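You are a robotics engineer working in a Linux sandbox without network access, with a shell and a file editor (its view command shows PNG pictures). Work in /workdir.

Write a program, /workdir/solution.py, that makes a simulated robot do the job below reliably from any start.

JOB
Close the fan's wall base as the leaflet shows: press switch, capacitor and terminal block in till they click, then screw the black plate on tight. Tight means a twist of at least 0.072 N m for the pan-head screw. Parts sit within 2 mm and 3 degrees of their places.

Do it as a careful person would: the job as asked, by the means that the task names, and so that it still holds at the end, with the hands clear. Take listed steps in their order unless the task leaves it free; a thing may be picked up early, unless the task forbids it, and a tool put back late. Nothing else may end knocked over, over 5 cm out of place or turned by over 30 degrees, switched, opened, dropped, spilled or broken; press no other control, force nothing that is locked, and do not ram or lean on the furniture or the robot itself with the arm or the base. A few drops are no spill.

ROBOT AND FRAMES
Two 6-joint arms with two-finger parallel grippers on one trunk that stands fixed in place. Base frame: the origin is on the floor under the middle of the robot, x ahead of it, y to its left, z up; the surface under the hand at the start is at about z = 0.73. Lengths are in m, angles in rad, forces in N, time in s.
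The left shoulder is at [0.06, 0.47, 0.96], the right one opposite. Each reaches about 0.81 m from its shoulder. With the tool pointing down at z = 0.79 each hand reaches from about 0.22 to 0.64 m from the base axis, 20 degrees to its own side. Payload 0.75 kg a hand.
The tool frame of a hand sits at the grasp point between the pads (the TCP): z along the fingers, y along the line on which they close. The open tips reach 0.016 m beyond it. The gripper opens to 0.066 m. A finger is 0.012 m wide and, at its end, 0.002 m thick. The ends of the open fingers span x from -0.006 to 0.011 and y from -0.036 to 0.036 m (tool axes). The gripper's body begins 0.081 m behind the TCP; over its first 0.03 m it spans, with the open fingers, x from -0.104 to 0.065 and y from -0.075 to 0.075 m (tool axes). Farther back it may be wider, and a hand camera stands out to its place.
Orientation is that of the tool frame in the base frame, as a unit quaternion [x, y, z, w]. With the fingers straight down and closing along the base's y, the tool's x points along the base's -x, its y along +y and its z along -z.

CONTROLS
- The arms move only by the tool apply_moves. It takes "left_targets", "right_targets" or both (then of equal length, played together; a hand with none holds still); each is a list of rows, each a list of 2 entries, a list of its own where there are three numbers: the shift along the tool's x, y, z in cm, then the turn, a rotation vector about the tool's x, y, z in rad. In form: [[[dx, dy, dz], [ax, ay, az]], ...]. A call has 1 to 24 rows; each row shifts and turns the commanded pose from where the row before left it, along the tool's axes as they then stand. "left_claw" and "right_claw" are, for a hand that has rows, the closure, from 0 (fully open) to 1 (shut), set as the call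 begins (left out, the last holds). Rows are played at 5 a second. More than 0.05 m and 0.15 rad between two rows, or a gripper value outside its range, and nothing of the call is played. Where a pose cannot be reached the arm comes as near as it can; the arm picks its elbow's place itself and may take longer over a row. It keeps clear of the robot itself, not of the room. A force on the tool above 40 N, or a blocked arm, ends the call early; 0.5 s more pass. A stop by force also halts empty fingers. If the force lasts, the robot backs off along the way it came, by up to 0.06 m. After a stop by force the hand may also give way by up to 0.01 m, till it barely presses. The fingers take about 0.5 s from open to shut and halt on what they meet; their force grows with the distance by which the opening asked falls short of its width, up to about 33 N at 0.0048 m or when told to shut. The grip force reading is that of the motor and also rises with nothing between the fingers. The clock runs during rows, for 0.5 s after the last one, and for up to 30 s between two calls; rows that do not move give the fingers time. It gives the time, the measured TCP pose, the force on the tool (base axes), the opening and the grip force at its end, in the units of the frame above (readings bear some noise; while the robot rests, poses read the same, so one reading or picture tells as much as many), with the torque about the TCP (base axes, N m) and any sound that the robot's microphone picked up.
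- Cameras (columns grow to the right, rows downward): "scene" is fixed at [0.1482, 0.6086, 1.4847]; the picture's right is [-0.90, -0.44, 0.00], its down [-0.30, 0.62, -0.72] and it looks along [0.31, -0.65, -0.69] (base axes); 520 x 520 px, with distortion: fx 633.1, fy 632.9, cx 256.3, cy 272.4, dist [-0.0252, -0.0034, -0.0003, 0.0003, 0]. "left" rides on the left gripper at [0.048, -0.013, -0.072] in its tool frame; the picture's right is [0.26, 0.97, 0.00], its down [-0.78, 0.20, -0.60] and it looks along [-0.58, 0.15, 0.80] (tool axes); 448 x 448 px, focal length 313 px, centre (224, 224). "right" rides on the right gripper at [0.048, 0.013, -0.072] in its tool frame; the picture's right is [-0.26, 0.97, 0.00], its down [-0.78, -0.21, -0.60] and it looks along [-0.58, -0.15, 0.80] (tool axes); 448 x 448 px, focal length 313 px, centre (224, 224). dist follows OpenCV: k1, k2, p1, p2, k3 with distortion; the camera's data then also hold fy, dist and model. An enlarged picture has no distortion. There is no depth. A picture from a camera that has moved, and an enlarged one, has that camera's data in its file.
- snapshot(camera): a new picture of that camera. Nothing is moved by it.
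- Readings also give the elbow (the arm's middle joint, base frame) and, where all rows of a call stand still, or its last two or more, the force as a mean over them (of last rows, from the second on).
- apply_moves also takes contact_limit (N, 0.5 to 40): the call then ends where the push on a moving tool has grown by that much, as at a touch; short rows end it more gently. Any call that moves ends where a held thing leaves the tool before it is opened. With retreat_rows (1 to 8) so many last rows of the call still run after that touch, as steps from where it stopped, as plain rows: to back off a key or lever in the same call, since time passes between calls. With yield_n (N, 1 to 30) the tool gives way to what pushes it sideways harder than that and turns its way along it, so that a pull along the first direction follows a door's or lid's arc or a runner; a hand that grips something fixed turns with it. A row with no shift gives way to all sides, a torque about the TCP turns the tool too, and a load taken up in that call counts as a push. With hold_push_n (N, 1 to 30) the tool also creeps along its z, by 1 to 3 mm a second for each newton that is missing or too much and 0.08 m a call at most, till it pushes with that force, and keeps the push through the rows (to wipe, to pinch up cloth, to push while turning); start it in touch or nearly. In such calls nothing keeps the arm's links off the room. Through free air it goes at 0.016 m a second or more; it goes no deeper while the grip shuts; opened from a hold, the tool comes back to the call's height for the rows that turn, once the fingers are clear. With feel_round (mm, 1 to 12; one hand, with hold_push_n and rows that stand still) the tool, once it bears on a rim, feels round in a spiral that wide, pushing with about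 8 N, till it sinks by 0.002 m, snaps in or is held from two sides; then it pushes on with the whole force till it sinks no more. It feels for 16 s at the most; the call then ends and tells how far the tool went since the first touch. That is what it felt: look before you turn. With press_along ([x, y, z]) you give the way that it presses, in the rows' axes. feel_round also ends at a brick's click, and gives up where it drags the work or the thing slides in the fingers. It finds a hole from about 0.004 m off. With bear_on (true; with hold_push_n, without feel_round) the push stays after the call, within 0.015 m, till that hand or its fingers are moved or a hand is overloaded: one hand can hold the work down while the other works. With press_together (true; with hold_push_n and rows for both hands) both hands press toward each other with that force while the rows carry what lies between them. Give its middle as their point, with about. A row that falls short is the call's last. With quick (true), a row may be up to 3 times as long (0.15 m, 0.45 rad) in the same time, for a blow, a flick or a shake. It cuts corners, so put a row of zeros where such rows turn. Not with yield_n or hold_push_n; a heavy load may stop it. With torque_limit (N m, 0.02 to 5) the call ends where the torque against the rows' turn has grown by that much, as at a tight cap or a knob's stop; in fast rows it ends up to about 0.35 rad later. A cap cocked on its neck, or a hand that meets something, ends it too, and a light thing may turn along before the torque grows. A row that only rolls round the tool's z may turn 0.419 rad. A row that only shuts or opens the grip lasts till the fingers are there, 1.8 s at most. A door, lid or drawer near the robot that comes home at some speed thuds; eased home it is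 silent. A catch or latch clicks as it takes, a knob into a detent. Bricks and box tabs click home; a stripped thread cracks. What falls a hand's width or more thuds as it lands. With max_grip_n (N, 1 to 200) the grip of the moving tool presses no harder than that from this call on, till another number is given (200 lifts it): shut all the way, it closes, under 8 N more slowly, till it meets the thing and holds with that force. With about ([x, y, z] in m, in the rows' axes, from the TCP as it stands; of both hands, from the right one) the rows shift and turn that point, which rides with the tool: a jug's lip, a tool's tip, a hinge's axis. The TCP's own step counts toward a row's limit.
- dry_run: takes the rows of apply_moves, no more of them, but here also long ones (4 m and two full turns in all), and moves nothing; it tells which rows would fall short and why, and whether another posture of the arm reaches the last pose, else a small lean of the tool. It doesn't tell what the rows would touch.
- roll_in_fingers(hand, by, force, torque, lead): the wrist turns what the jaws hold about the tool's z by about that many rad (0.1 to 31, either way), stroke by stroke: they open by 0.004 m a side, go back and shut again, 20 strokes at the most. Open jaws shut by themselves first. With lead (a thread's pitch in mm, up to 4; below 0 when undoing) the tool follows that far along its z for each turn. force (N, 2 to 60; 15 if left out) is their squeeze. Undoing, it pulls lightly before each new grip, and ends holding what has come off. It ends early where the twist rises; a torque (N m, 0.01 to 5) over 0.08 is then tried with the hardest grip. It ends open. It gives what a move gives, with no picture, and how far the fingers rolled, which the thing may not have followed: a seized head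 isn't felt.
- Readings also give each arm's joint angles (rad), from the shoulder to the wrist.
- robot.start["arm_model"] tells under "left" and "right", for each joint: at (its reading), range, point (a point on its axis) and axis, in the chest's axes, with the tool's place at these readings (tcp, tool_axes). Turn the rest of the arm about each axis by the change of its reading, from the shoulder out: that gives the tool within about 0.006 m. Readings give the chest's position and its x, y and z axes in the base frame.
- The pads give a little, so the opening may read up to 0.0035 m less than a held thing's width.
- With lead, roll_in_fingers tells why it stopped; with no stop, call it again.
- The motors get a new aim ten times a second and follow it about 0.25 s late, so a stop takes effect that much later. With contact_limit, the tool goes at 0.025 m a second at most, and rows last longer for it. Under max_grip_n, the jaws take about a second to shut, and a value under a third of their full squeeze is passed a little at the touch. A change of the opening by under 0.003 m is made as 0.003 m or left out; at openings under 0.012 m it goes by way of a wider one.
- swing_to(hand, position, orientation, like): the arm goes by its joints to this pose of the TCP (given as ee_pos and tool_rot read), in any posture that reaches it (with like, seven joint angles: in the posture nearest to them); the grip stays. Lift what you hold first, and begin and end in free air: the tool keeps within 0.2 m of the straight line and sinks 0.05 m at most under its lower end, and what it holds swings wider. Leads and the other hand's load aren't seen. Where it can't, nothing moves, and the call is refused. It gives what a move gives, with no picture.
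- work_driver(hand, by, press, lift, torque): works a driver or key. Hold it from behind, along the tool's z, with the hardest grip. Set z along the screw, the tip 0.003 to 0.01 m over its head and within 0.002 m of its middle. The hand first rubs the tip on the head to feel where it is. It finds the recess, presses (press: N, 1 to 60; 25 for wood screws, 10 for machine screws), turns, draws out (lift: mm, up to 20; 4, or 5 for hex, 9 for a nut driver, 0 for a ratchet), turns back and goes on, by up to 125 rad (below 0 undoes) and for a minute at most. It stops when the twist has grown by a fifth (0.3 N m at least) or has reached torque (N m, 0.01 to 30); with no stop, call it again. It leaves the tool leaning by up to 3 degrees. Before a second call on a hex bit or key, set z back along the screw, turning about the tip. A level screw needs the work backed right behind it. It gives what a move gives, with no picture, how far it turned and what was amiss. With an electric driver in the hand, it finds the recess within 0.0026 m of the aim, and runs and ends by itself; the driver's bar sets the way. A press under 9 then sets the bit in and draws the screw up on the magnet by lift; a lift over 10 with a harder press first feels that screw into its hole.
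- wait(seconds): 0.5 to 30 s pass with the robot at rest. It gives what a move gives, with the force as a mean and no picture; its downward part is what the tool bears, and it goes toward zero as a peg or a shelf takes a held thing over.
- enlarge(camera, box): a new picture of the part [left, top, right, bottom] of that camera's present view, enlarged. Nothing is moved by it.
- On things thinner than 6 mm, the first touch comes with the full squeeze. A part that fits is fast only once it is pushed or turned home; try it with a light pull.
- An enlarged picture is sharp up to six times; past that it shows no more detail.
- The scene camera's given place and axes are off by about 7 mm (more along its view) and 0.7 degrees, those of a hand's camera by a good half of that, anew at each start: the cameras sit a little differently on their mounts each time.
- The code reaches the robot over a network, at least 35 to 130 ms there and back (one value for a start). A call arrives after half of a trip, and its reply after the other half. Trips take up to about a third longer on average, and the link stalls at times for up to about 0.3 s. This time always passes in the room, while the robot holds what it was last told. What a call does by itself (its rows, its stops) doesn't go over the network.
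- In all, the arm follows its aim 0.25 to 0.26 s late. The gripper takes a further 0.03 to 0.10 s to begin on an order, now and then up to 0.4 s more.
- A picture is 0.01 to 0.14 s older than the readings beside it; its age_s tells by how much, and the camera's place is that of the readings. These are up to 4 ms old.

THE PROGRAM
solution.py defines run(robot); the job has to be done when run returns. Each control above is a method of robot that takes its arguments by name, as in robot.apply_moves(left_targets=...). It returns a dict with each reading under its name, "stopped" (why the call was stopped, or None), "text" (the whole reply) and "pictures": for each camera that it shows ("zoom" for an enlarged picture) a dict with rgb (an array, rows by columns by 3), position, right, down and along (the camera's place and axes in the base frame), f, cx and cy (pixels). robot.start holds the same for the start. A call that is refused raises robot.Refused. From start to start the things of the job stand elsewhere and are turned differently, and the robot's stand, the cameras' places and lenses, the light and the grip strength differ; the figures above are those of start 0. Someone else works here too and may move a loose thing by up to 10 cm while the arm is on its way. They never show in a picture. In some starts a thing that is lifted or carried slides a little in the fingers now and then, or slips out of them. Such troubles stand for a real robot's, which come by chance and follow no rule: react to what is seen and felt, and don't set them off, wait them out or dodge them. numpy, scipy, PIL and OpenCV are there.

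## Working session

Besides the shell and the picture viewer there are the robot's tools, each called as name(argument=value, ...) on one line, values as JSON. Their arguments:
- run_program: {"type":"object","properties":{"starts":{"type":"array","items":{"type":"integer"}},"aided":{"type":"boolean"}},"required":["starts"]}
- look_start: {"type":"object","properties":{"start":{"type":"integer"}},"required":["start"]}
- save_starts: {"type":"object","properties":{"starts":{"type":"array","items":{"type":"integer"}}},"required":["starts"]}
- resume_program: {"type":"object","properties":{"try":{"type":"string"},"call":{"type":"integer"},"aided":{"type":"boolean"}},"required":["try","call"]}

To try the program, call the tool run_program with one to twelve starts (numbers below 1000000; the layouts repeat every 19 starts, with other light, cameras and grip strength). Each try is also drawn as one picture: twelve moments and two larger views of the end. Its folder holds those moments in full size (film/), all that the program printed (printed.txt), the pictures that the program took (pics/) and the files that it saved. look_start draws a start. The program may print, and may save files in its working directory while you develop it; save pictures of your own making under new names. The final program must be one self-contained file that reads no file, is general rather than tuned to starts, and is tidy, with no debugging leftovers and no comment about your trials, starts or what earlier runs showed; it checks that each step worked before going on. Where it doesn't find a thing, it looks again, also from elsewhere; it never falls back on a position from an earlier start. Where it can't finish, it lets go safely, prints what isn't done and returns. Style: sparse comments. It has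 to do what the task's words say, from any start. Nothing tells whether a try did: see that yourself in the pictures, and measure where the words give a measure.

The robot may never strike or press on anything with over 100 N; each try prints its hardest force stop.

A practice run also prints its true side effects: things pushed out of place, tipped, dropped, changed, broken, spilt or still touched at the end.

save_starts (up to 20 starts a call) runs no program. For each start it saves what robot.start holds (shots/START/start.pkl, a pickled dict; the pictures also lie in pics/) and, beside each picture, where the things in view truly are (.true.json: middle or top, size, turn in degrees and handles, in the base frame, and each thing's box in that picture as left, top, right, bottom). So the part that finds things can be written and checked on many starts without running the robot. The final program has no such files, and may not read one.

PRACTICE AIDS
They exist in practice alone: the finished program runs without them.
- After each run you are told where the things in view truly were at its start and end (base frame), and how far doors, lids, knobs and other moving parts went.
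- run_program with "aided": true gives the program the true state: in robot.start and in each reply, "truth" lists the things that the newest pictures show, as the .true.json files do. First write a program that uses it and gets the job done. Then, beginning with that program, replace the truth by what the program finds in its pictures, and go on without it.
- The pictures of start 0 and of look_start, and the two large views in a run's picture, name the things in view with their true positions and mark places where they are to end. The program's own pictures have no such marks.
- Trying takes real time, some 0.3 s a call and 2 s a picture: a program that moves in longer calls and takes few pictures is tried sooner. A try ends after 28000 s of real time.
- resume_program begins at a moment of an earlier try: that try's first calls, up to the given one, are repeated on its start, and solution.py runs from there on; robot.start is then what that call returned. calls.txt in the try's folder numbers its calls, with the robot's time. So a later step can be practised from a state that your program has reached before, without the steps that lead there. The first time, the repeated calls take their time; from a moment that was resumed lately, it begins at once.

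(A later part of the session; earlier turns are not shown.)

```bash
cd /workdir; cat lib/g_bench.py lib/d_types.py lib/d_things.py
```

```text
# What lies where

class Bench:
    """Knows the things on the table, and looks for them."""

    def __init__(self, robot):
        self.robot, self.rig = robot, Rig(robot)
        self.home = None
        self.loose, self.fitted = [], []
        self.plate, self.closed = None, False
        self.lost, self.refuted = None, []

    def chart(self, without=None):
        """Redraw the map of heights from what is known."""
        rig, world = self.rig, World()
        home = rig.board if self.home is None else self.home
        places = [carry(inv(home), thing.place) / MM for thing in self.loose]
        foot = max([120] + [min(x + 25, 150) for x, y, _ in places if y < 250])
        for z in range(20, 290, 20):
            world.add(carry(home, box((foot + 0.33 * (z - 20), 400), (-300, 240), (z,))))
        for ys, (x, z) in itertools.product(((290, 540), (-560, -270)), ((0, 20), (15, 45), (35, 65))):
            world.add(carry(home, box((max(foot, 140) + x, 400), ys, (z,))))
        for corners in FIXTURES:
            world.add(carry(rig.board, corners))
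        for corners in INSIDE + (LID if self.closed else []):
            world.add(carry(rig.housing, corners))
        world.add(carry(rig.housing, pear(1.5, RIM)[:, :3]), wall=4)
        world.ground = world.heights.copy()
        for corners in self.solids([thing for thing in self.loose if thing is not without]) + ([] if self.plate is None else [carry(self.plate, solid) for solid in LID]):
            world.add(corners)
        rig.world = world.finish()

    def solids(self, loose):
        return ([carry(self.rig.housing, corners) for thing in self.fitted for corners in thing.solids()]
                + [corners for thing in loose for corners in thing.solids()])

    def housing_edges(self, view, T):
        if self.closed:
            return CLOSED_EDGES
        return [("light", open_housing_edges(len(self.fitted)))]

    def view_housing(self, arm, distance, **wishes):
        middle = carry(self.rig.housing, Z * 0.05)
        shot = self.rig.look(arm, middle, distance, **wishes)
        shot.whole()
        shot.zoom(middle, 0.12)
        seen = self.rig.register(shot, self.housing_edges)
        if seen and arm.white.min() == 1:
            view = shot.views[-1]
            uv = view.project(carry(self.rig.housing, box((-32, -26, 26, 32), range(-30, 70, 5), (21,))))
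            colour = np.median(sample(view.rgb, uv[view.shows(uv)]), axis=0)
            arm.white = colour / colour.mean()
            log("white", arm.white, colour)  # dbg
        self.chart()
        return seen

    def find_housing(self, arm, looks=1):
        """Measure the housing's place anew, from farther off each time that it is not where it was."""
        sides = Z, (-0.5, -0.5 * arm.sign, 1), (-0.4, 0.3 * arm.sign, 1)
        misses = 0
        self.rig.unsettle(3 * MM, 0.015, MM)
        for side in sides * 3:
            if self.view_housing(arm, 0.24 + 0.02 * misses, side=side):
                looks -= 1
                if looks <= 0:
                    return
            else:
                misses, looks = misses + 1, 2
                self.rig.unsettle(0.012 * misses, 0.05 * misses, MM)
        raise Trouble("the housing is nowhere to be seen")

    def glance(self, arm):
        """Correct the housing's place from where a hand stands, past what it holds. Tells if it was seen."""
        shot = Shot(self.rig, arm)
        view = shot.whole()
        if arm.held is not None:
            view.hidden |= view.mask([carry(shot.tool, arm.held)], 6)
        self.rig.unsettle(MM, 0.005, 0.5 * MM)
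        keep(self.rig, shot, "glance")  # dbg
        return self.rig.register(shot, self.housing_edges)

    def has_fitted(self, kind):
        return any(thing.kind is kind for thing in self.fitted)

    def first(self, kind):
        return next((thing for thing in self.loose if thing.kind is kind), None)

    def notice(self, shot, kind, anywhere):
        """Add the things of a kind that a shot newly shows; unless they may be anywhere, off the housing only."""
        rig, view = self.rig, shot.views[0]
        plainer = [thing for thing in self.loose if thing.kind in PLAINEST_FIRST[:PLAINEST_FIRST.index(kind) + 1]]
        known = [carry(rig.board, corners) for corners in DRIVER + HOLES] + self.solids(plainer)
        known += [carry(rig.housing, drum(3, (PLATE_TOP,), *boss)) for boss in BOSSES] if anywhere else [carry(rig.housing, SHELL)]
        scale = view.f / (view.pose[2, 3] - TABLE)
        x, y, _ = view.on_level(np.dstack(np.meshgrid(*[range(view.size)] * 2)), TABLE + 0.01).transpose(2, 0, 1)
        covered = view.mask(known, 2 * MM * scale) | (x < 0.2) | (x > self.home[0, 3] + 0.27) | (y > self.home[1, 3] + 0.57)
        for uv in kind.hints(view, scale, covered):
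            ray = np.vstack([view.on_level(uv, TABLE + z * MM + 0.5 * kind.reach) for z in range(62 if anywhere else 19, -1, -1)])
            place = ray[np.argmax(ray[:, 2] - 0.5 * kind.reach < rig.world.level(ray, rig.world.ground) + MM)]
            zoom, window = shot.zoom(place, 1.8 * kind.size), max(0.6 * kind.reach, 9 * MM)
            pose, share = kind.search([zoom], place, (window, window, 0))
            shown, likeness = zoom.shows(zoom.project(carry(pose, kind.corners))).mean(), kind.likeness(zoom, pose)
            log("notice", kind.name, place * 1000, "share %.2f shown %.2f likeness %.2f" % (share, shown, likeness), near_truth(pose))  # dbg
            earlier = plainer + [thing for thing in self.refuted if thing.kind is kind]
            if share > 0.6 and shown > 0.8 and likeness > 1 and not any(thing.covers(pose[:3, 3]) for thing in earlier):
                plainer.append(Thing(kind, pose, share * min(likeness, 1.5)))
                self.loose = [thing for thing in self.loose if not plainer[-1].covers(thing.place)] + plainer[-1:]
                DBG.append((plainer[-1], zoom))  # dbg

    def survey(self, done):
        """Look over the table from place after place, first where a thing was lost, till done(looks) holds."""
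        rig, old = self.rig, list(self.loose)
        spots = [carry(rig.board, (0, y, 0.015)) for y in (0.19, 0.33)]
        spots += [np.array([x, self.home[1, 3] + y, 0.745]) for x in (self.home[0, 3] + 0.09, 0.28) for y in (0.2, 0.34)]
        spots += [carry(rig.board, (x, y, 0.015)) for y in (0.26, 0.1, 0.4, -0.06) for x in (0.11, -0.11)]
        if self.lost is not None:
            near = np.r_[self.lost[:2], min(rig.world.level(self.lost), TABLE + 0.06) + 0.01]
            spots += [carry(rig.housing, (0, y, 0.04)) for y in (0.06, -0.06)]
            spots = [near] + sorted(spots, key=lambda spot: norm(spot - near))
        for looks, (side, spot) in enumerate(itertools.product((Z, (-0.4, 0.4, 1), (0.2, -0.5, 1)), spots)):
            if done(looks):
                break
            if looks == len(spots):
                self.refuted = []
            try:
                shot = rig.look(rig.left, spot, 0.25, side=side)
            except OutOfReach:
                continue
            shot.whole()
            rig.register(shot, board_edges, BOARD)
            self.chart()
            for kind in PLAINEST_FIRST:
                if kind is SCREW or not self.has_fitted(kind):
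                    self.notice(shot, kind, self.lost is not None and self.closed == (kind is SCREW))
            keep(rig, shot, "survey")  # dbg
        self.loose.sort(key=lambda thing: 0 if thing in old else -thing.plain)
        self.chart()

    def recover(self, place):
        """Look for a lost thing about the place where it was lost."""
        old, self.lost = set(self.loose), place
        self.survey(lambda looks: set(self.loose) - old or looks >= 4)

    def locate(self, thing):
        """Measure a thing's pose from several sides. Tells whether it is still there."""
        rig, kind, pose, views, sights = self.rig, thing.kind, thing.pose, [], []
        self.chart(thing)
        for i in range(5):
            side = (Z, (-0.7, 0.4, 1), (-0.4, -0.7, 1), 0.6 * Z + pose[:3, 0], 0.6 * Z - pose[:3, 0])[i]
            shot = rig.look(rig.left, thing.place, 0.16, side=side, avoid=sights)
            views.append(shot.zoom(thing.place, 1.3 * kind.size + 0.01))
            keep(rig, shot, "close", kind=kind.name, pose=thing.pose)  # dbg
            sights.append(unit(thing.place - views[-1].pose[:3, 3]))
            if i >= 2:
                pose, share = kind.search(views, thing.place, (0.01, 0.01, 0.012))
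                sure, likeness = kind.right_way_up(views, pose)[1], np.median([kind.likeness(view, pose) for view in views])
                log("locate", kind.name, pose[:3, 3] * 1000, pose[:3, 2], "share %.2f likeness %.2f sure %.2f" % (share, likeness, sure), near_truth(pose))  # dbg
                if share < 0.4 or likeness < 0.7:
                    break
                if share > 0.55 and sure > 0.25 or i == 4:
                    thing.pose = self.grounded(kind, pose)
                    self.loose = [other for other in self.loose if other is thing or not thing.covers(other.place)]
                    self.chart(thing)
                    return True
        self.loose.remove(thing)
        self.refuted.append(thing)
        return False

    def grounded(self, kind, pose):
        """A measured pose, made to rest on what lies under it."""
        world, tilt = self.rig.world, np.cross(kind.at_rest(pose), pose[2, :3])
        around = carry(pose, kind.corners)[:, None] + drum(3, (0,), n=4)
        if norm(tilt) < (22 if np.ptp(world.level(around)) < MM else 6) * DEG:
            pose = pose @ turn(tilt)
        corners = carry(pose, kind.corners)
        gaps = corners[:, 2] - world.level(corners)
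        gaps = gaps[abs(gaps) < 4 * MM]
        log("grounded", norm(tilt) / DEG, gaps.min() / MM if len(gaps) else None)  # dbg
        return moved(pose, -Z * gaps.min()) if len(gaps) else pose

    def find(self, kind):
        """A loose thing of a kind, freshly measured."""
        for _ in range(8):
            self.survey(lambda _: self.first(kind))
            thing = self.first(kind)
            if thing is None:
                break
            if self.locate(thing):
                return thing
            self.recover(thing.place)
        raise Trouble(f"the {kind.name} is nowhere to be seen")
BITE = 1.5 * MM


def turn(v):
    return frame(R=rot(v))


def grips_round(axis, across, width, spots):
    """Tool poses that close along an axis with the fingertips at the spots, from all sides; each with its width."""
    return [(frame(spot, rot(axis * a) @ np.c_[np.cross(way * axis, across), way * axis, across]) @ frame(BITE * Z - TIP), width)
            for spot in spots for way in (1, -1) for a in np.arange(0, 360, 5) * DEG]


class Kind:
    """A sort of small thing. Its frame lies in its middle, z up as it is fitted, y along the housing."""

    def __init__(self, name, solids, tones, pitch):
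        self.name, self.solids, self.tones, self.pitch = name, solids, tones, pitch
        self.corners = np.vstack(solids)
        self.size = norm(self.corners).max()

    def set_grips(self, grips):
        self.grips, self.widths = (np.array(column) for column in zip(*grips))
        self.fitting = abs(self.grips[:, 2, 1]) < 0.5

    def edges(self, view, T, spacing=1.5):
        return list(zip(self.tones, silhouette(view, T, self.solids, spacing * self.pitch * view.scale(T[:3, 3]))))

    def refine(self, views, T, spread=spread_of(2 * MM, 0.15), widest=None, sunk=0.0):
        """Fit a pose to the views, but for what lies below the level that the thing is sunk in."""
        def edges(view, T):
            return [(tone, E[carry(T, E[:, :3])[:, 2] > sunk]) for tone, E in self.edges(view, T)]

        return fit(edges, views, T, spread, np.geomspace(widest or 3 * self.pitch, 0.8 * self.pitch, 7))

    def search_in_fingers(self, views, T, tool, spread):
        """The pose of a held thing that may have slid or turned between the pads, and how well it fits."""
        pivot = moved(tool, tool[:3, :3] @ TIP)
        poses = [pivot @ turn(Y * a) @ inv(pivot) @ T for a in np.array([0, *np.outer(range(7, 60, 7), (1, -1)).ravel()]) * DEG]
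        ranked = match(views, self.rough, poses, 1.6 * self.size, np.full(3, 5 * MM), self.pitch)
        T, _, share = max((self.refine(views, pose, spread) for _, pose in ranked[:3]), key=lambda result: result[2])
        return T, share

    def search(self, views, centre, window):
        """The best pose near a place, and how well it meets the views' edges."""
        poses = [moved(T, centre) for T in self.attitudes]
        ranked = match(views, self.rough, poses, 1.15 * self.reach, window, self.pitch)
        fits = [self.refine(views, self.right_way_up(views, T)[0]) for _, T in ranked[:5]]
        T, _, share = max(fits, key=lambda result: result[2])
        return T, share


class Part(Kind):
    give = 0.0

    def __init__(self, name, half, tone, hue, solids, marks, seat, turns=2, clasps=(0, 1, 2)):
        super().__init__(name, solids, [tone] * len(solids), MM)
        self.half, self.hue, self.marks = np.array(half) * MM, hue, marks
        self.body, self.reach = box(*[(-h, h) for h in half]), norm(self.half)
        self.seat = frame(np.array([0, seat, SEAT_FLOOR + half[2]]) * MM)
        self.spins = [turn(Z * 2 * np.pi * i / turns) for i in range(turns)]
        sides = [turn(X * np.pi / 2), turn(Y * np.pi / 2)][:4 // turns]
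        leans = [np.eye(4)] + [turn(heading(a) * tilt) for tilt in (0.3, 0.6) for a in np.arange(0, 6.2, 0.3 / tilt)]
        self.attitudes = [turn(Z * yaw) @ lean @ rest for rest in [np.eye(4), *sides] for lean in leans
                          for yaw in np.arange(0, 180, 9) * DEG]
        self.rests = [(T, T) for T in sides + [np.eye(4)] * (turns == 2)]
        self.set_grips([grip for i in clasps for grip in grips_round(*np.eye(3)[[i, i - 2]], 2 * self.half[i], self.spots(i))])

    def spots(self, axis):
        room = np.clip(self.half - 6 * MM, 0, 6 * MM) * (np.arange(3) != axis)
        return np.unique(np.vstack([np.diag(room), -np.diag(room), 0 * room]), axis=0)

    def at_rest(self, T):
        k = abs(T[2, :3]).argmax()
        return np.eye(3)[k] * np.sign(T[2, k])

    def hints(self, view, scale, covered):
        """Pixels where it may lie."""
        tones = ("grey", "dark") if self.tones[0] == "dark" else self.tones[:1]
        return np.vstack([blobs(view, tone, 7 * MM * scale, covered)[:4] for tone in tones])

    def likeness(self, view, T):
        """Above 1 where the inside of its outline has its colour."""
        return view.coloured([carry(T, self.body)], *self.hue) / 0.3

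    def rough(self, view, T):
        return [(self.tones[0], *silhouette(view, T, [self.body], 3 * MM * view.scale(T[:3, 3])))]

    def right_way_up(self, views, T):
        """Of a pose and its upturned twin, the one whose marks show more detail; and by how much."""
        scores = []
        for pose in (T, T @ turn(X * np.pi)):
            score = 0.0
            for view in views:
                eye = carry(inv(pose), view.pose[:3, 3])
                for normal, points in self.marks:
                    facing, places = unit(eye - points.mean(0)) @ normal, carry(pose, points)
                    if facing > 0.3:
                        score += facing * np.mean((view.detail(places) - 0.08) * view.shows(view.project(places)))
            scores.append(score)
        return (T if scores[0] > scores[1] else T @ turn(X * np.pi)), abs(scores[0] - scores[1])


class Screw(Kind):
    give = 2 * MM

    def __init__(self):
        head = np.vstack([drum(4.5, (3.8, 6.4)), drum(3.4, (8,))])
        super().__init__("screw", [head, np.vstack([drum(2.35, (3.8, -7.2)), drum(1.75, (-8.2,))])], ["any"] * 2, 0.45 * MM)
        self.reach = self.size
        self.spins = [turn(Z * a) for a in np.arange(0, 360, 15) * DEG]
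        self.attitudes = [turn(Z * yaw) @ turn(X * tilt) for tilt in np.array([10, 30, 48, 63, 78, 93, 108, 124, 145, 175]) * DEG
                          for yaw in np.arange(0, 2 * np.pi, 9 * DEG / np.sin(tilt))]
        self.rests = [(turn(X * tilt * DEG), turn(X * 78 * DEG)) for tilt in (78, 100, 120)]
        self.set_grips(grips_round(X, Y, 9 * MM, [Z * 5 * MM]))

    def at_rest(self, T):
        return -Z if T[2, 2] < -0.9 else unit(T[2, :3] * (1, 1, 0)) * np.sin(78 * DEG) + Z * np.cos(78 * DEG)

    def hints(self, view, scale, covered):
        return specks(view, 2.5 * MM * scale, covered)[:8]

    def likeness(self, view, T):
        """Above 1 where the inside of its outline is grey and glitters."""
        points = carry(T, np.outer(np.arange(-6, 7), Z * MM))
        glitter = np.percentile(view.detail(points) * view.shows(view.project(points)), 30)
        return min(glitter / 0.2, view.coloured([carry(T, corners) for corners in self.solids], 0.5, 1.3) / 0.65)

    def rough(self, view, T):
        return self.edges(view, T, 3)

    def right_way_up(self, views, T):
        """The pose, spun so that its x lies level."""
        return T @ turn(Z * np.arctan2(-T[2, 0], T[2, 1])), np.inf


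def on_both_faces(x, ys, zs):
    return [(side * X, box((side * x,), ys, zs)) for side in (-1, 1)]


SWITCH = Part("switch", (16.8, 16.8, 9.8), "dark", (0.64, 1.35),
              [box((-16.8, 16.8), (-16.8, 16.8), (-9.8, 9.8)), drum(12, (9.8, 13)), drum(3, (-9.8, -27.5), n=12)],
              [(Z, drum(12.5, (11,), n=16)), *((heading(a), drum(3, (-19, -23, -27), n=4)) for a in np.arange(4) * np.pi / 2)],
              60.5, turns=4, clasps=(0, 1))
SWITCH.tones[2] = "any"
CAPACITOR = Part("capacitor", (6.9, 17.9, 11.9), "yellow", (0, 0.38), [box((-6.9, 6.9), (-17.9, 17.9), (-11.9, 11.9))],
                 on_both_faces(7, range(-13, 14, 2), (5.5, 7.5)), 6)
TERMINAL = Part("terminal block", (8, 20, 11), "blue", (1.5, 9),
                [box((-8, 8), (-20, 20), (-11, 6)), *(box((-8, 8), (y - 1, y + 1), (6, 11)) for y in (-19, -6.3, 6.3, 19))],
                [(Z, box((-3, 0, 3), range(-16, 17, 2), (8,))), *on_both_faces(8, range(-16, 17, 2), (6, 7.5))], -48)
SCREW = Screw()
PARTS = SWITCH, CAPACITOR, TERMINAL
PLAINEST_FIRST = CAPACITOR, TERMINAL, SWITCH, SCREW


class Thing:
    def __init__(self, kind, pose, plain=1.0):
        self.kind, self.pose, self.plain = kind, pose, plain

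    @property
    def place(self):
        return self.pose[:3, 3]

    def solids(self):
        return [carry(self.pose, corners) for corners in self.kind.solids]

    def covers(self, place):
        v, corners = carry(inv(self.pose), place), self.kind.corners
        return (v > corners.min(0) - 2 * MM).all() and (v < corners.max(0) + 2 * MM).all()
# The things of the job. The housing's frame lies on the table under the middle of its rim, y toward the wide end.

RIM, BOSS_TOP, SEAT_FLOOR = 62, 57, 30
BOSSES = ((-43, 92), (43, 92), (-22, -98), (22, -98))


def pear(inset, z, n=1):
    """Edges along the housing's outline, inset by some mm."""
    wide, narrow = np.array([0, 60.5, z]), np.array([0, -84.5, z])
    slant = np.arcsin(24 / 145)
    right, left, R, r = heading(-slant), heading(np.pi + slant), 68 - inset, 44 - inset
    return np.vstack([arc(wide, R, 30 * n, -slant, np.pi + slant), line(wide + R * left, narrow + r * left, 18 * n),
                      arc(narrow, r, 18 * n, np.pi + slant, 2 * np.pi - slant),
                      line(narrow + r * right, wide + R * right, 18 * n)])


SHELL = np.vstack([pear(0, RIM)[:, :3], pear(2, 19)[:, :3]])


def open_housing_edges(filled):
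    edges = [pear(0, RIM, 2)]
    for x, y in BOSSES:
        edges += [arc(np.array([x, y, BOSS_TOP]), 6.5, 16), reverse(arc(np.array([x, y, BOSS_TOP]), 4, 14))]
    for y, offset in ((60.5, 11.5), (6, 12.5), (-48, 14.5))[filled:]:
        edges += [reverse(oblong(0, y + side * offset, SEAT_FLOOR, 3, 3, 3)) for side in (-1, 1)]
    return np.vstack(edges)


def find_shell(view, expected, spread, unsure):
    """A rough pose of the housing from its outline."""
    turns = np.arange(-2.5, 2.6, 0.25 if spread[5, 5] > 0.01 else 0.5) * min(np.sqrt(spread[5, 5]), 0.15)
    lifts = np.arange(-2, 3) * min(np.sqrt(spread[2, 2]), 0.012)
    guess = expected
    for window in (min(3 * unsure + 0.01, 0.2), 0.012):
        poses = [flat_frame(*guess[:2, 3], yaw_of(expected) + a, TABLE + z) for a in turns for z in lifts]
        guess, _ = match_level(view, [SHELL], "grey", poses, RIM * MM, window)
    return fit(lambda v, T: [("grey", *silhouette(v, T, [SHELL]))], [view], expected, spread, np.array([7, 5, 3]) * MM, guess)[0]


BOARD_TOP, STRIP_TOP, STAND_TOP = 9, 19, 29
PLANK = box((-95, 95), (-445, 415), (0, BOARD_TOP))
STRIP = box((-18, 8), (182.5, 327.5), (BOARD_TOP, STRIP_TOP))
STAND = box((42, 68), (177, 203), (BOARD_TOP, STAND_TOP))
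STAND_HOLE = np.array([55, 190, STAND_TOP])


def board_edges(view, T):
    """The board's upper edges that face away from the camera, and the holes in its fixtures."""
    rim = oblong(0, -15, BOARD_TOP, 95, 430, 70)
    rim = rim[(np.cross(Z, rim[:, 3:]) * (carry(inv(T), view.pose[:3, 3]) - rim[:, :3])).sum(1) > 0]
    holes = [arc(np.array([-5, 195 + 40 * i, STRIP_TOP]), 2.6, 10) for i in range(4)] + [arc(STAND_HOLE, 3.9, 12)]
    return [("light", rim[abs(rim[:, 1]) > 0.15]), ("dark", np.vstack(holes))]


HOLES = [drum(3, (STRIP_TOP,), -5, 195 + 40 * i) for i in range(4)] + [drum(4, (STAND_TOP,), *STAND_HOLE[:2])]
DRIVER = [box((-66, -58), (186, 290), (14, 24)), box((-79, -45), (286, 395), (BOARD_TOP, 40))]
FIXTURES = [PLANK, STRIP, STAND, *DRIVER, box((-86, -38), (330, 370), (15,)), box((-11, 11), (128, 142), (39,)),
            *(drum(13, (39,), side * x, y) for side in (-1, 1) for x, y in ((72, 60), (46, -103)))]
INSIDE = [pear(0, 24)[:, :3], box((-14, 14), (-150, -128), (55,)), *(drum(6.5, (BOSS_TOP,), *boss) for boss in BOSSES),
          box((-21, 21), (39, 82), (38,)), box((-12, 12), (-72, 28), (38,))]


PLATE_TOP = 60
HANGER = box((-15, 15), (-15, 35), (PLATE_TOP, 75))
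LID = [np.vstack([pear(3.5, z)[:, :3] for z in (BOSS_TOP, PLATE_TOP)]), HANGER]
LID_EDGES = [("dark", pear(3.5, PLATE_TOP, 2)), ("light", oblong(0, 80, 60.3, 15, 28, 12))]
CLOSED_EDGES = [("light", pear(0, RIM, 2)), ("dark", pear(3.1, RIM - 1.2, 2)), LID_EDGES[1]]
```

```bash
cd /workdir; cat lib/f_rig.py lib/b_arm.py
```

```text
# The robot: moving, looking, and calibrating both arms on the housing

ARM_SPREAD = np.r_[0.025, 0.02, 0.03, 0.05, 0.035, 0.07, 0, 0.001, 0.001, 0.004, 0.004, 0.01,
                   np.full(3, 0.3 * MM), np.full(3, 0.003), 1.5 * MM]
JITTER = np.repeat([[0.4 * MM, 0.0015, 0.1 * MM, 0.002], [0.4 * MM, 0.0015, 0.1 * MM, 0.0003]], 3, 1)
HOUSING, BOARD = 0, 1


def parking(arm):
    return frame((0.34, -0.4 * arm.sign, 0.99), leaning(0.25 * arm.sign, 0))


class Shot:
    """The pictures that a hand's camera takes from one place."""

    def __init__(self, rig, arm):
        rig.refresh()
        rig.stale = True
        self.robot, self.arm, self.q, self.gap = rig.robot, arm, arm.q.copy(), arm.gap
        self.tool = arm.pose()
        self.views = []

    def add(self, picture):
        view = View(picture, self.tool @ self.arm.lens(), self.arm.white)
        view.hide_fingers(self.tool, self.gap, 0.7 * MM)
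        self.views.append(view)
        return view

    def whole(self):
        return self.add(self.robot.snapshot(camera=self.arm.side)["pictures"][self.arm.side])

    def zoom(self, point, radius):
        v = carry(inv(self.tool @ self.arm.lens()), point)
        f = self.arm.f / max(v[2], 0.02)
        half = int(np.clip(radius * f, 38, 224))
        left, top = (int(c) for c in np.clip(224 + f * v[:2] - half, 0, 448 - 2 * half))
        reply = self.robot.enlarge(camera=self.arm.side, box=[left, top, left + 2 * half, top + 2 * half])
        return self.add(reply["pictures"]["zoom"])

    def place(self, tool):
        self.tool = tool
        for view in self.views:
            view.pose = tool @ self.arm.lens()


class Rig:
    def __init__(self, robot):
        self.robot = robot
        self.left, self.right = self.arms = Arm("left", robot.start), Arm("right", robot.start)
        self.places = np.array([(0.5, -0.1, 0.0)] * 2)
        self.doubt = np.diag(np.r_[ARM_SPREAD, ARM_SPREAD, np.zeros(6)] ** 2)
        self.unsettle(0.1, 0.2, MM)
        self.world = World()
        self.clicked = self.stale = False

    @property
    def housing(self):
        return flat_frame(*self.places[HOUSING])

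    @property
    def board(self):
        return flat_frame(*self.places[BOARD])

    def other(self, arm):
        return self.right if arm is self.left else self.left

    def take(self, reply):
        for arm in self.arms:
            arm.read(reply)
        self.stale = False
        self.clicked |= bool(re.search(r"heard:.*(snap|click)", reply["text"]))
        return reply

    def swing(self, arm, command):
        T = arm.chain(command)[2]
        self.take(self.robot.swing_to(hand=arm.side, position=T[:3, 3].tolist(), like=np.insert(command, 2, 0).tolist(),
                                      orientation=Rotation.from_matrix(T[:3, :3]).as_quat().tolist()))
        arm.command = command

    def reset(self, arm):
        """Give an arm a known command where it stands."""
        arm.drift = np.zeros(6)
        try:
            self.swing(arm, arm.aim(arm.q))
        except self.robot.Refused:
            arm.command = arm.q.copy()
        arm.lead = np.zeros(6)

    def play(self, paths, gap=None, rest=0, **options):
        """Run the arms' commands through lists of joint vectors, all of one length."""
        rows = {arm: [] for arm in paths}
        for commands in zip(*paths.values()):
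            n = max(arm.rows_to(command) for arm, command in zip(paths, commands))
            for arm, command in zip(paths, commands):
                poses = [arm.chain(c)[2] for c in np.linspace(arm.command, command, n + 1)]
                rows[arm] += [(twist(inv(a) @ b).reshape(2, 3) * [[100], [1]]).round(8).tolist() for a, b in zip(poses, poses[1:])]
                arm.command, arm.lead = command, arm.lead + command - arm.command
        for arm in paths:
            rows[arm] += [[[0, 0, 0], [0, 0, 0]]] * rest
            if gap is not None:
                arm.squeezing = gap == 0
                options[arm.side + "_claw"] = float(np.clip(1 - gap / WIDEST, 0, 1))
        for i in range(0, len(rows[arm]), 24):
            reply = self.take(self.robot.apply_moves(**{a.side + "_targets": r[i:i + 24] for a, r in rows.items()}, **options))
            if reply["stopped"] or "out of reach" in reply["text"]:
                for arm in paths:
                    self.reset(arm)
                raise Trouble(f"a move was stopped: {reply['stopped'] or 'out of reach'}")
        return reply

    @staticmethod
    def commands(arm, course):
        """Commands that lead an arm along a course of readings, and the way each joint goes last."""
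        commands, way, mark = [], np.zeros(6), arm.q.copy()
        for q in course:
            going = abs(q - mark) > 0.0008
            way, mark = np.where(going, np.sign(q - mark), way), np.where(going, q, mark)
            commands.append(np.where(way != 0, arm.aim(q, way), arm.command))
        return commands, way

    def follow(self, arm, course, free=True, **options):
        commands, way = self.commands(arm, course)
        reply = self.play({arm: commands}, **options)
        arm.lead = np.where(way != 0, way * arm.band(arm.q), arm.lead)
        arm.learn(0.55 * free)
        return reply

    def glide(self, arm, T, pace=20 * MM, **options):
        """Move the tool straight to a pose, at a pace per row."""
        here = arm.pose()
        step = twist(inv(here) @ T)
        n = 1 + int(max(norm(step[:3]) / pace, norm(step[3:]) / 0.1))
        return self.follow(arm, [arm.joints(blend(here, T, (i + 1) / n)) for i in range(n)], **options)

    def shift(self, arm, by, rows=1, free=True, **options):
        """Shift the command without turning it, which the arm follows most finely."""
        T, q, band = moved(arm.chain(arm.command)[2], arm.errors[18] * Z), arm.q, arm.band(arm.q)
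        commands = [arm.solve(moved(T, by * (i + 1) / rows)) for i in range(rows)]
        if np.isnan(commands).any():
            raise Trouble(f"a place is beyond the {arm.side} arm's reach")
        lead = arm.lead + commands[-1] - arm.command
        reply = self.play({arm: commands}, **options)
        gone = arm.q - q - CREEP * np.clip(lead, -band, band)
        lead = np.clip(lead - (arm.q - q), -band, band)
        arm.lead = np.where(abs(gone) > 0.001, lead + np.clip(abs(gone) / 0.004, 0.5, 1) * (np.sign(gone) * band - lead), lead)
        arm.learn(0.6 * free)
        return reply

    def creep(self, arm, step, point=TIP, **options):
        by = arm.shift_for(step, point)
        return self.shift(arm, by, 1 + int(norm(by) / (3 * MM)), rest=1, **options)

    def refresh(self):
        """Read the arms anew if they had time to creep."""
        if self.stale:
            self.take(self.robot.wait(seconds=0.5))

    def settle(self, arm, goal, point=TIP, within=0.6 * MM, tries=8, height=0.5):
        """Bring a point of the tool to a place close by, a miss in z weighed by height. Gives the miss that is left."""
        self.refresh()
        for left in range(tries, -1, -1):
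            miss = goal - carry(arm.pose(), point)
            off = norm(miss * (1, 1, height))
            if off < within * (1 + 0.1 * (tries - left)) or not left:
                log("settle %d off %.1f" % (tries - left, off / MM)) if tries > 3 else None  # dbg
                return off
            self.creep(arm, 0.9 * miss, point)

    def lower(self, arm, goal, point=TIP, within=0.8 * MM):
        """Bring a point of the tool straight down to a goal."""
        for height in (22, 16, 10, 5, 2):
            if carry(arm.pose(), point)[2] > goal[2] + (height + 2) * MM:
                self.settle(arm, goal + Z * height * MM, point, within * (1.2 + height / 10), 2)
        return self.settle(arm, goal, point, within)

    def lean_on(self, arm, forces, point=TIP, start=None, rows=3):
        """Bear on what the tool touches with about these forces, one after the other."""
        q, commands = arm.q if start is None else start, [arm.command]
        for force in np.atleast_2d(forces):
            commands += list(np.linspace(commands[-1], arm.bearing(q, force, point), rows + 1)[1:])
        reply = self.play({arm: commands[1:]}, rest=1)
        arm.lead = np.clip(commands[-1] - arm.aim(arm.q), -arm.band(q), arm.band(q))
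        return reply

    def wiggle(self, arm, push, point, start, sideways):
        """Bear down and nudge to all sides, so that a held thing finds its seat."""
        self.lean_on(arm, [sideways * heading(a) - Z * push for a in np.arange(9) * np.pi / 4] + [-Z * push], point, start, 2)

    def jaws(self, arm, gap, **options):
        return self.play({arm: [arm.command]}, gap=gap, rest=2, **options)

    def find_lens(self, arm, picture):
        """Place a hand's camera on its gripper by the outline of the open fingers. Tells if they were seen."""
        view, edges = View(picture, arm.mount), finger_edges(arm.gap)
        T, _, share = fit(lambda *_: [("dark", edges)], [view], np.eye(4), spread_of(3 * MM, 0.007),
                          np.array([2, 1.5, 1, 0.6, 0.4, 0.3]) * MM, match_fingers(view, edges))
        log("lens", arm.side, twist(T) * 1000, share)  # dbg
        if share > 0.55:
            arm.mount, arm.lens_found = inv(T) @ arm.mount, True
        return arm.lens_found

    def state(self):
        return np.r_[self.left.errors, self.right.errors, self.places.ravel()]

    def sighted(self, shot, which, x):
        """A thing's pose in a shot's camera under a state; its slope by the state, and the scatter about it."""
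        first = 19 * self.arms.index(shot.arm)
        own = np.r_[first:first + 19, np.arange(3) + 38 + 3 * which]
        middle = frame(Z * 0.05 * (which == HOUSING))

        def seen(v):
            camera = shot.arm.pose(shot.q, v[:19]) @ from_twist(v[22:28]) @ shot.arm.lens(v[:19])
            return inv(camera) @ flat_frame(*v[19:22]) @ middle @ from_twist(v[28:]) @ inv(middle)

        v = np.r_[x[own], np.zeros(12)]
        T, J = seen(v), np.zeros((6, len(x)))
        slope = np.array([twist(inv(T) @ seen(v + d)) for d in np.eye(len(v)) * 1e-4]).T / 1e-4
        J[:, own] = slope[:, :22]
        return T, J, slope[:, 22:] * JITTER[which] ** 2 @ slope[:, 22:].T

    def register(self, shot, edges, which=HOUSING):
        """Fit the housing or the board in a shot, and correct its place and the arm's model. Tells if it was seen."""
        shot.place(shot.arm.pose(shot.q))
        _, J, scatter = self.sighted(shot, which, self.state())
        expected, spread = flat_frame(*self.places[which]), J @ self.doubt @ J.T + scatter
        unsure = np.sqrt(np.trace(spread[:2, :2]) + 0.01 * spread[5, 5])
        guess = find_shell(shot.views[0], expected, spread, unsure) if which == HOUSING and unsure > 4 * MM else None
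        reaches = [r * MM for r in (7, 5, 4, 3, 2.5, 2, 1.5, 1, 0.7, 0.5) if r * MM < 3 * unsure + MM]
        T, information, share = fit(edges, shot.views, expected, spread, reaches, guess)
        surprise = twist(inv(expected) @ T)
        odd = np.sqrt(surprise @ np.linalg.solve(spread, surprise))
        log("register", shot.arm.side, which, "unsure %.1f share %.2f odd %.1f" % (unsure / MM, share, odd))  # dbg
        if share < 0.5 or odd > 7:
            return False
        noise = np.linalg.inv(information + np.eye(6))
        self.sightings.append((shot, which, inv(shot.views[0].pose) @ T, noise))
        self.adjust()
        shot.place(flat_frame(*self.places[which]) @ inv(T) @ shot.tool)
        if len(self.sightings) > 14:
            self.unsettle(0, 0)
        return True

    def adjust(self):
        """Solve for the arms' errors and the places from the sightings since the things last moved."""
        x0, doubt = self.prior
        x = self.state()
        for _ in range(3):
            slopes, misses, noises = [], [], []
            for shot, which, seen, noise in self.sightings:
                T, J, scatter = self.sighted(shot, which, x)
                slopes.append(J)
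                misses.append(twist(inv(T) @ seen))
                noises.append(noise + scatter)
            J = np.vstack(slopes)
            gain = doubt @ J.T @ np.linalg.inv(J @ doubt @ J.T + block_diag(*noises))
            step = x0 + gain @ (np.concatenate(misses) + J @ (x - x0)) - x
            x = x + step
            if abs(step).max() < 0.003:
                break
        self.left.errors, self.right.errors, self.places = x[:19], x[19:38], x[38:].reshape(2, 3)
        self.doubt = doubt - gain @ J @ doubt

    def unsettle(self, shift, turn, play=0.0):
        """Allow for the board having slid with the housing, and for the housing's play in its cradle."""
        self.doubt = (self.doubt + self.doubt.T) / 2
        self.doubt[38:, 38:] += np.kron(np.ones((2, 2)), np.diag([shift, shift, turn]) ** 2)
        self.doubt[38:41, 38:41] += np.diag([play, play, play / 0.1]) ** 2
        self.prior, self.sightings = (self.state(), self.doubt), []

    def clearance(self, arm, q):
        """The room between an arm at these readings and all else."""
        other = self.other(arm)
        T = arm.pose(q)
        own, others = (np.vstack([a.limbs(j), carry(a.pose(j), BULK)]) for a, j in ((arm, q), (other, other.q)))
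        room = [self.world.room(T[None], arm.gap)[0], self.world.above(own[:LIMB_POINTS], True).min() - 0.04,
                norm(own[:, None] - others).min() - 0.07]
        if arm.held is not None:
            room.append(self.world.above(carry(T, arm.held), True).min())
        return min(room)

    def leg(self, arm, start, goal):
        """A free course of readings, raised at the shoulder where it has to be; None if there is none."""
        n = 5 + int(abs(goal - start).max() / 0.1)
        share = np.arange(1, n + 1) / n
        ends = self.clearance(arm, start), self.clearance(arm, goal)
        needed = np.minimum(0.025, np.minimum(ends[0] + 0.04 * share, ends[1] + 0.04 * (1 - share)) - 2 * MM)
        direct = start + share[:, None] * (goal - start)
        for rise in (0, 0.08, 0.16, 0.3, 0.5):
            lift = rise * np.eye(6)[1]
            if all(self.clearance(arm, q - lift) >= need for q, need in zip(direct, needed)):
                return list(direct) if rise == 0 else [start - lift, *(direct - lift), goal - lift / 2, goal]
        return None

    def route(self, arm, goal):
        """A course of readings to a goal, if need be by way of the parking place."""
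        course, via = self.leg(arm, arm.q, goal), arm.joints(parking(arm))
        if course is None:
            first, second = self.leg(arm, arm.q, via), self.leg(arm, via, goal)
            course = first and second and first + second
        if course is None:
            raise Trouble(f"the {arm.side} arm finds no free way")
        return course

    def travel(self, arm, T, **options):
        self.reset(arm)
        self.follow(arm, self.route(arm, arm.joints(T)), **options)

    def rise(self, arm, height=0.045, pace=10 * MM):
        """Lift the tool, as straight up as the arm's reach allows."""
        T = arm.pose()
        inward = unit((arm.shoulder - T[:3, 3]) * (1, 1, 0))
        ways = [moved(T, height * (Z + k * inward)) for k in (0, 0.2, 0.5)] + [moved(T, Z * height / 2)]
        self.glide(arm, next((way for way in ways if arm.slack(way) > 0), T), pace=pace, rest=1)

    def park(self, arm):
        if norm(twist(inv(parking(arm)) @ arm.pose())) > 0.05:
            self.travel(arm, parking(arm))

    def shadow(self, arm, target, sights):
        """Which sights to a target pass through a hand."""
        points = carry(inv(arm.pose()), target - sights[:, None] * np.arange(10, 160, 8)[:, None] * MM) - TIP
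        return ((abs(points[..., 2] + 0.1) < 0.105) & (norm(points[..., :2]) < 0.015 - 0.7 * points[..., 2])).any(1)

    def vantage(self, arm, target, distance, side=(0, 0, 1), roll=None, avoid=(), pixel=(215, 190)):
        """The way to a place where the camera sees a target from about the given side, not along earlier sights."""
        sights = np.array([-Z] + [heading(a) * np.sin(b) - Z * np.cos(b)
                                  for b in np.arange(10, 71, 10) * DEG for a in np.arange(0, 360, 20) * DEG])
        cost = angle(-sights, np.array(side, float)) + sum(2 * np.maximum(0, 0.6 - angle(sights, sight)) for sight in avoid)
        cost += 2 * (self.world.hides(target, sights) | self.shadow(self.other(arm), target, sights))
        k, rolls, farther = (grid.ravel() for grid in np.meshgrid(range(len(sights)), np.arange(0, 360, 15) * DEG, (0, 0.04, 0.08, 0.14)))
        right = unit(np.cross(sights[k], np.c_[np.cos(rolls), np.sin(rolls), 0 * rolls]))
        T = np.tile(np.eye(4), (len(k), 1, 1))
        T[:, :3, :3] = np.stack([right, np.cross(sights[k], right), sights[k]], -1)
        T[:, :3, 3] = target - (distance + farther)[:, None] * sights[k]
        T = T @ from_twist(np.array([0, 0, 0, pixel[1] - 224, 224 - pixel[0], 0]) / 313) @ inv(arm.lens())
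        slack, q = arm.slack(T), arm.solve(T)
        cost = cost[k] + 8 * farther + 0.05 * np.nan_to_num(abs(q - arm.q).sum(1)) - np.minimum(slack, 0.25)
        others = carry(self.other(arm).pose(), BULK)
        cost += 3 * (norm(carry(T, np.outer((0, -0.1), Z))[:, :, None] - others).min((1, 2)) < 0.13)
        if roll is not None:
            cost += 0.5 * abs(wrap(rolls - roll))
        for k in np.argsort(cost + 100 * (slack < 0.08))[:1200]:
            if slack[k] >= 0.08 and self.clearance(arm, q[k] - arm.errors[:6]) > 0.02:
                try:
                    return self.route(arm, arm.joints(T[k]))
                except Trouble:
                    continue
        raise OutOfReach(f"the {arm.side} camera cannot be brought to look")

    def look(self, arm, target, distance, **wishes):
        self.follow(arm, self.vantage(arm, target, distance, **wishes), gap=None if arm.held is not None else WIDEST, rest=2)
        return Shot(self, arm)
# The arms

LOW = np.array([-3.054, -1.815, 0.42, -3.054, 0.25, -3.054])
HIGH = np.array([3.054, 1.2217, 3.1067, 3.054, 2.199, 3.054])
STIFFNESS = np.array([200, 360, 330, 105, 100, 25.0])
SAG = np.array([0, 2.8, 3.0, 9.5, 9.8, 18]) * 1e-3
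STICTION = np.array([5.3, 7, 9, 2.5, 2.2, 4.5]) * 1e-3
CREEP = np.array([0.04, 0.025, 0.06, 0.1, 0.06, 0.025])
UPPER_ARM, FOREARM, HAND = np.array([0.05955, 0, 0.3]), 0.3, 0.1997
MOUNTS = {"left": (0.0483, -0.0128, -0.0729, -0.5440, -0.4187, 1.2639),
          "right": (0.0483, 0.0128, -0.0726, -0.4487, -0.5825, 1.7595)}
WIDEST = 0.066
LIMB_POINTS = 9
TIP = np.array([3.7, 0, 15.4]) * MM
DOWN = np.diag([-1.0, 1, -1])


def leaning(toward, lean, roll=0.0):
    """Tool axes: pointing down, leaning toward a heading, rolled about the fingers."""
    return rot(Z * toward) @ rot(-Y * lean) @ DOWN @ rot(Z * roll)


class Arm:
    """Kinematics and servo model of one arm. Its joint vectors are the motors' readings."""

    def __init__(self, side, start):
        self.side = side
        self.sign = -1.0 if side == "left" else 1.0
        self.shoulder = np.array(start["chest position"]) + (0.06, -0.47 * self.sign, 0)
        self.mount = from_twist(np.array(MOUNTS[side]))
        self.errors = np.r_[np.zeros(13), 0.2 * self.sign, 0, -3.3 * self.sign, -0.8, 0, 0] * 1e-3
        self.white, self.f = np.ones(3, np.float32), start["pictures"][side]["f"]
        self.drift, self.lead = np.zeros(6), np.zeros(6)
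        self.held, self.squeezing, self.lens_found = None, False, False
        self.q = self.reading(start)
        self.command = self.q.copy()
        self.read(start)

    def chain(self, q):
        """Joint axes, points on them and the tool's pose."""
        R, p = np.eye(3), self.shoulder
        axes, points = [], []
        links = (0 * Z, UPPER_ARM, FOREARM * Z, 0 * Z, 0 * Z, HAND * Z)
        for a, axis, link in zip(q, (self.sign * Z, Y, Y, self.sign * Z, Y, self.sign * Z), links):
            axes.append(R @ axis)
            points.append(p)
            R = R @ rot(axis * a)
            p = p + R @ link
        return np.array(axes), np.array(points), frame(p, R)

    def jacobian(self, q, point=(0, 0, 0)):
        axes, points, T = self.chain(q)
        return np.c_[np.cross(axes, carry(T, point) - points), axes].T

    def weight(self, q):
        """Gravity's torque on each joint."""
        axes, p, T = self.chain(q)
        mass = np.array([0, 0.79, 0.32, 0.41, 0.115, 0.6])
        centres = np.array([p[0], p[1] + 0.68 * (p[2] - p[1]), p[2] + 0.35 * (p[3] - p[2]), p[2] + 0.84 * (p[3] - p[2]),
                            p[3] + 0.047 * T[:3, 2], carry(T, (-0.022, 0, -0.09))])
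        moment = np.cumsum((mass[:, None] * centres)[::-1], 0)[::-1] - np.cumsum(mass[::-1])[::-1, None] * p
        return -9.81 * (moment[:, 1] * axes[:, 0] - moment[:, 0] * axes[:, 1])

    def solve(self, T):
        """True joint angles for one or many poses, NaN beyond reach."""
        R = T[..., :3, :3]
        w = T[..., :3, 3] - HAND * R[..., 2] - self.shoulder - self.errors[18] * Z
        a, b, crank = norm(UPPER_ARM), FOREARM, np.arctan2(UPPER_ARM[0], UPPER_ARM[2])
        cosine = ((w ** 2).sum(-1) - a * a - b * b) / (2 * a * b)
        bend = np.arccos(np.where(abs(cosine) <= 1, cosine, np.nan))
        pan = np.arctan2(w[..., 1], w[..., 0])
        rise = np.arctan2(norm(w[..., :2]), w[..., 2]) - np.arctan2(b * np.sin(bend), a + b * np.cos(bend))
        pitch = rise + bend
        along = np.stack([np.cos(pan) * np.sin(pitch), np.sin(pan) * np.sin(pitch), np.cos(pitch)], -1)
        across = np.stack([-np.sin(pan), np.cos(pan), 0 * pan], -1)
        M = np.stack([np.cross(across, along), across, along], -2) @ R
        return np.stack([self.sign * pan, rise - crank, bend + crank, self.sign * np.arctan2(M[..., 1, 2], M[..., 0, 2]),
                         np.arccos(np.clip(M[..., 2, 2], -1, 1)), self.sign * np.arctan2(M[..., 2, 1], -M[..., 2, 0])], -1)

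    def slack(self, T):
        """How far the poses lie from the nearest joint limit; negative beyond reach."""
        q = self.solve(T) - self.errors[:6]
        return np.nan_to_num(np.minimum(q - LOW, HIGH - q).min(-1), nan=-1.0)

    def joints(self, T):
        if self.slack(T) < 0:
            raise Trouble(f"a place is beyond the {self.side} arm's reach")
        q = self.solve(T)
        return q - self.errors[:6] - self.errors[6:12] * self.weight(q - self.errors[:6])

    def pose(self, q=None, errors=None):
        """Where the tool truly is at these readings."""
        q = self.q if q is None else q
        e = self.errors if errors is None else errors
        return moved(self.chain(q + e[:6] + e[6:12] * self.weight(q))[2], e[18] * Z)

    def limbs(self, q):
        """Points along the middle of the forearm and the wrist."""
        _, p, T = self.chain(q + self.errors[:6])
        return np.vstack([np.linspace(p[2], p[3], LIMB_POINTS - 2), p[3] + np.outer([0.04, 0.08], T[:3, 2])])

    def lens(self, errors=None):
        return moved(from_twist((self.errors if errors is None else errors)[12:18]) @ moved(self.mount, -TIP), TIP)

    def reading(self, reply):
        """The coarse joint readings, sharpened with the tool's reading."""
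        q = np.delete(reply[self.side + "_joint angles"], 2)
        T = self.chain(q)[2]
        turn = (Rotation.from_quat(reply[self.side + "_tool_rot"]) * Rotation.from_matrix(T[:3, :3].T)).as_rotvec()
        weights = np.repeat([8, 0.5], 3)
        miss = np.r_[reply[self.side + "_ee_pos"] - T[:3, 3], turn] * weights
        J = self.jacobian(q) * weights[:, None]
        return q + np.linalg.solve(J.T @ J + np.eye(6), J.T @ miss)

    def read(self, reply):
        q = self.reading(reply)
        self.q, self.lead = q, np.clip(self.lead + self.q - q, -self.band(q), self.band(q))
        self.gap = reply[self.side + "_finger_gap"]

    def band(self, q):
        """How far a command leads each joint before friction lets it move."""
        return STICTION + np.array([0, 0.9e-3, 0, 0, 0, 0]) * abs(self.weight(q))

    def aim(self, q, way=0):
        """The command under which the joints come to rest at q, each arriving the given way."""
        return q - SAG * self.weight(q) + way * self.band(q) + self.drift

    def bearing(self, q, force, point):
        """The command under which a point of the tool, held up at q, bears on with about a force."""
        give = self.jacobian(q, point)[:3].T @ force / STIFFNESS
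        return self.aim(q, np.sign(give) * np.minimum(abs(give) / 0.002, 1)) + give

    def rows_to(self, command):
        """How many rows it takes to get to a command."""
        if np.array_equal(command[:5], self.command[:5]):
            return 1 + int(abs(command[5] - self.command[5]) / 0.4)
        step = twist(inv(self.chain(self.command)[2]) @ self.chain(command)[2])
        return 1 + int(max(norm(step[:3]) / 0.04, norm(step[3:]) / 0.12))

    def shift_for(self, step, point):
        """The plain shift of the command that carries a point of the tool by a small step."""
        slope, J, band = np.linalg.inv(self.jacobian(self.command))[:, :3], self.jacobian(self.q, point), self.band(self.q)
        best = step
        for pitch in (1.2, 0.4, 0.12):
            shifts = best + pitch * MM * np.array(list(itertools.product(range(-7, 8), repeat=3)))
            lead = self.lead + shifts @ slope.T
            going = (lead - (1 - CREEP) * np.clip(lead, -band, band)) @ J.T
            cost = norm(going[:, :3] - step) + 0.012 * norm(going[:, 3:]) + 0.03 * norm(shifts - step)
            best = shifts[cost.argmin()]
        return best

    def learn(self, share):
        """After a free move: note how far the command has drifted from the servo model."""
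        self.drift = np.clip(self.drift + share * (self.command - self.lead - self.aim(self.q)), -0.04, 0.04)
```

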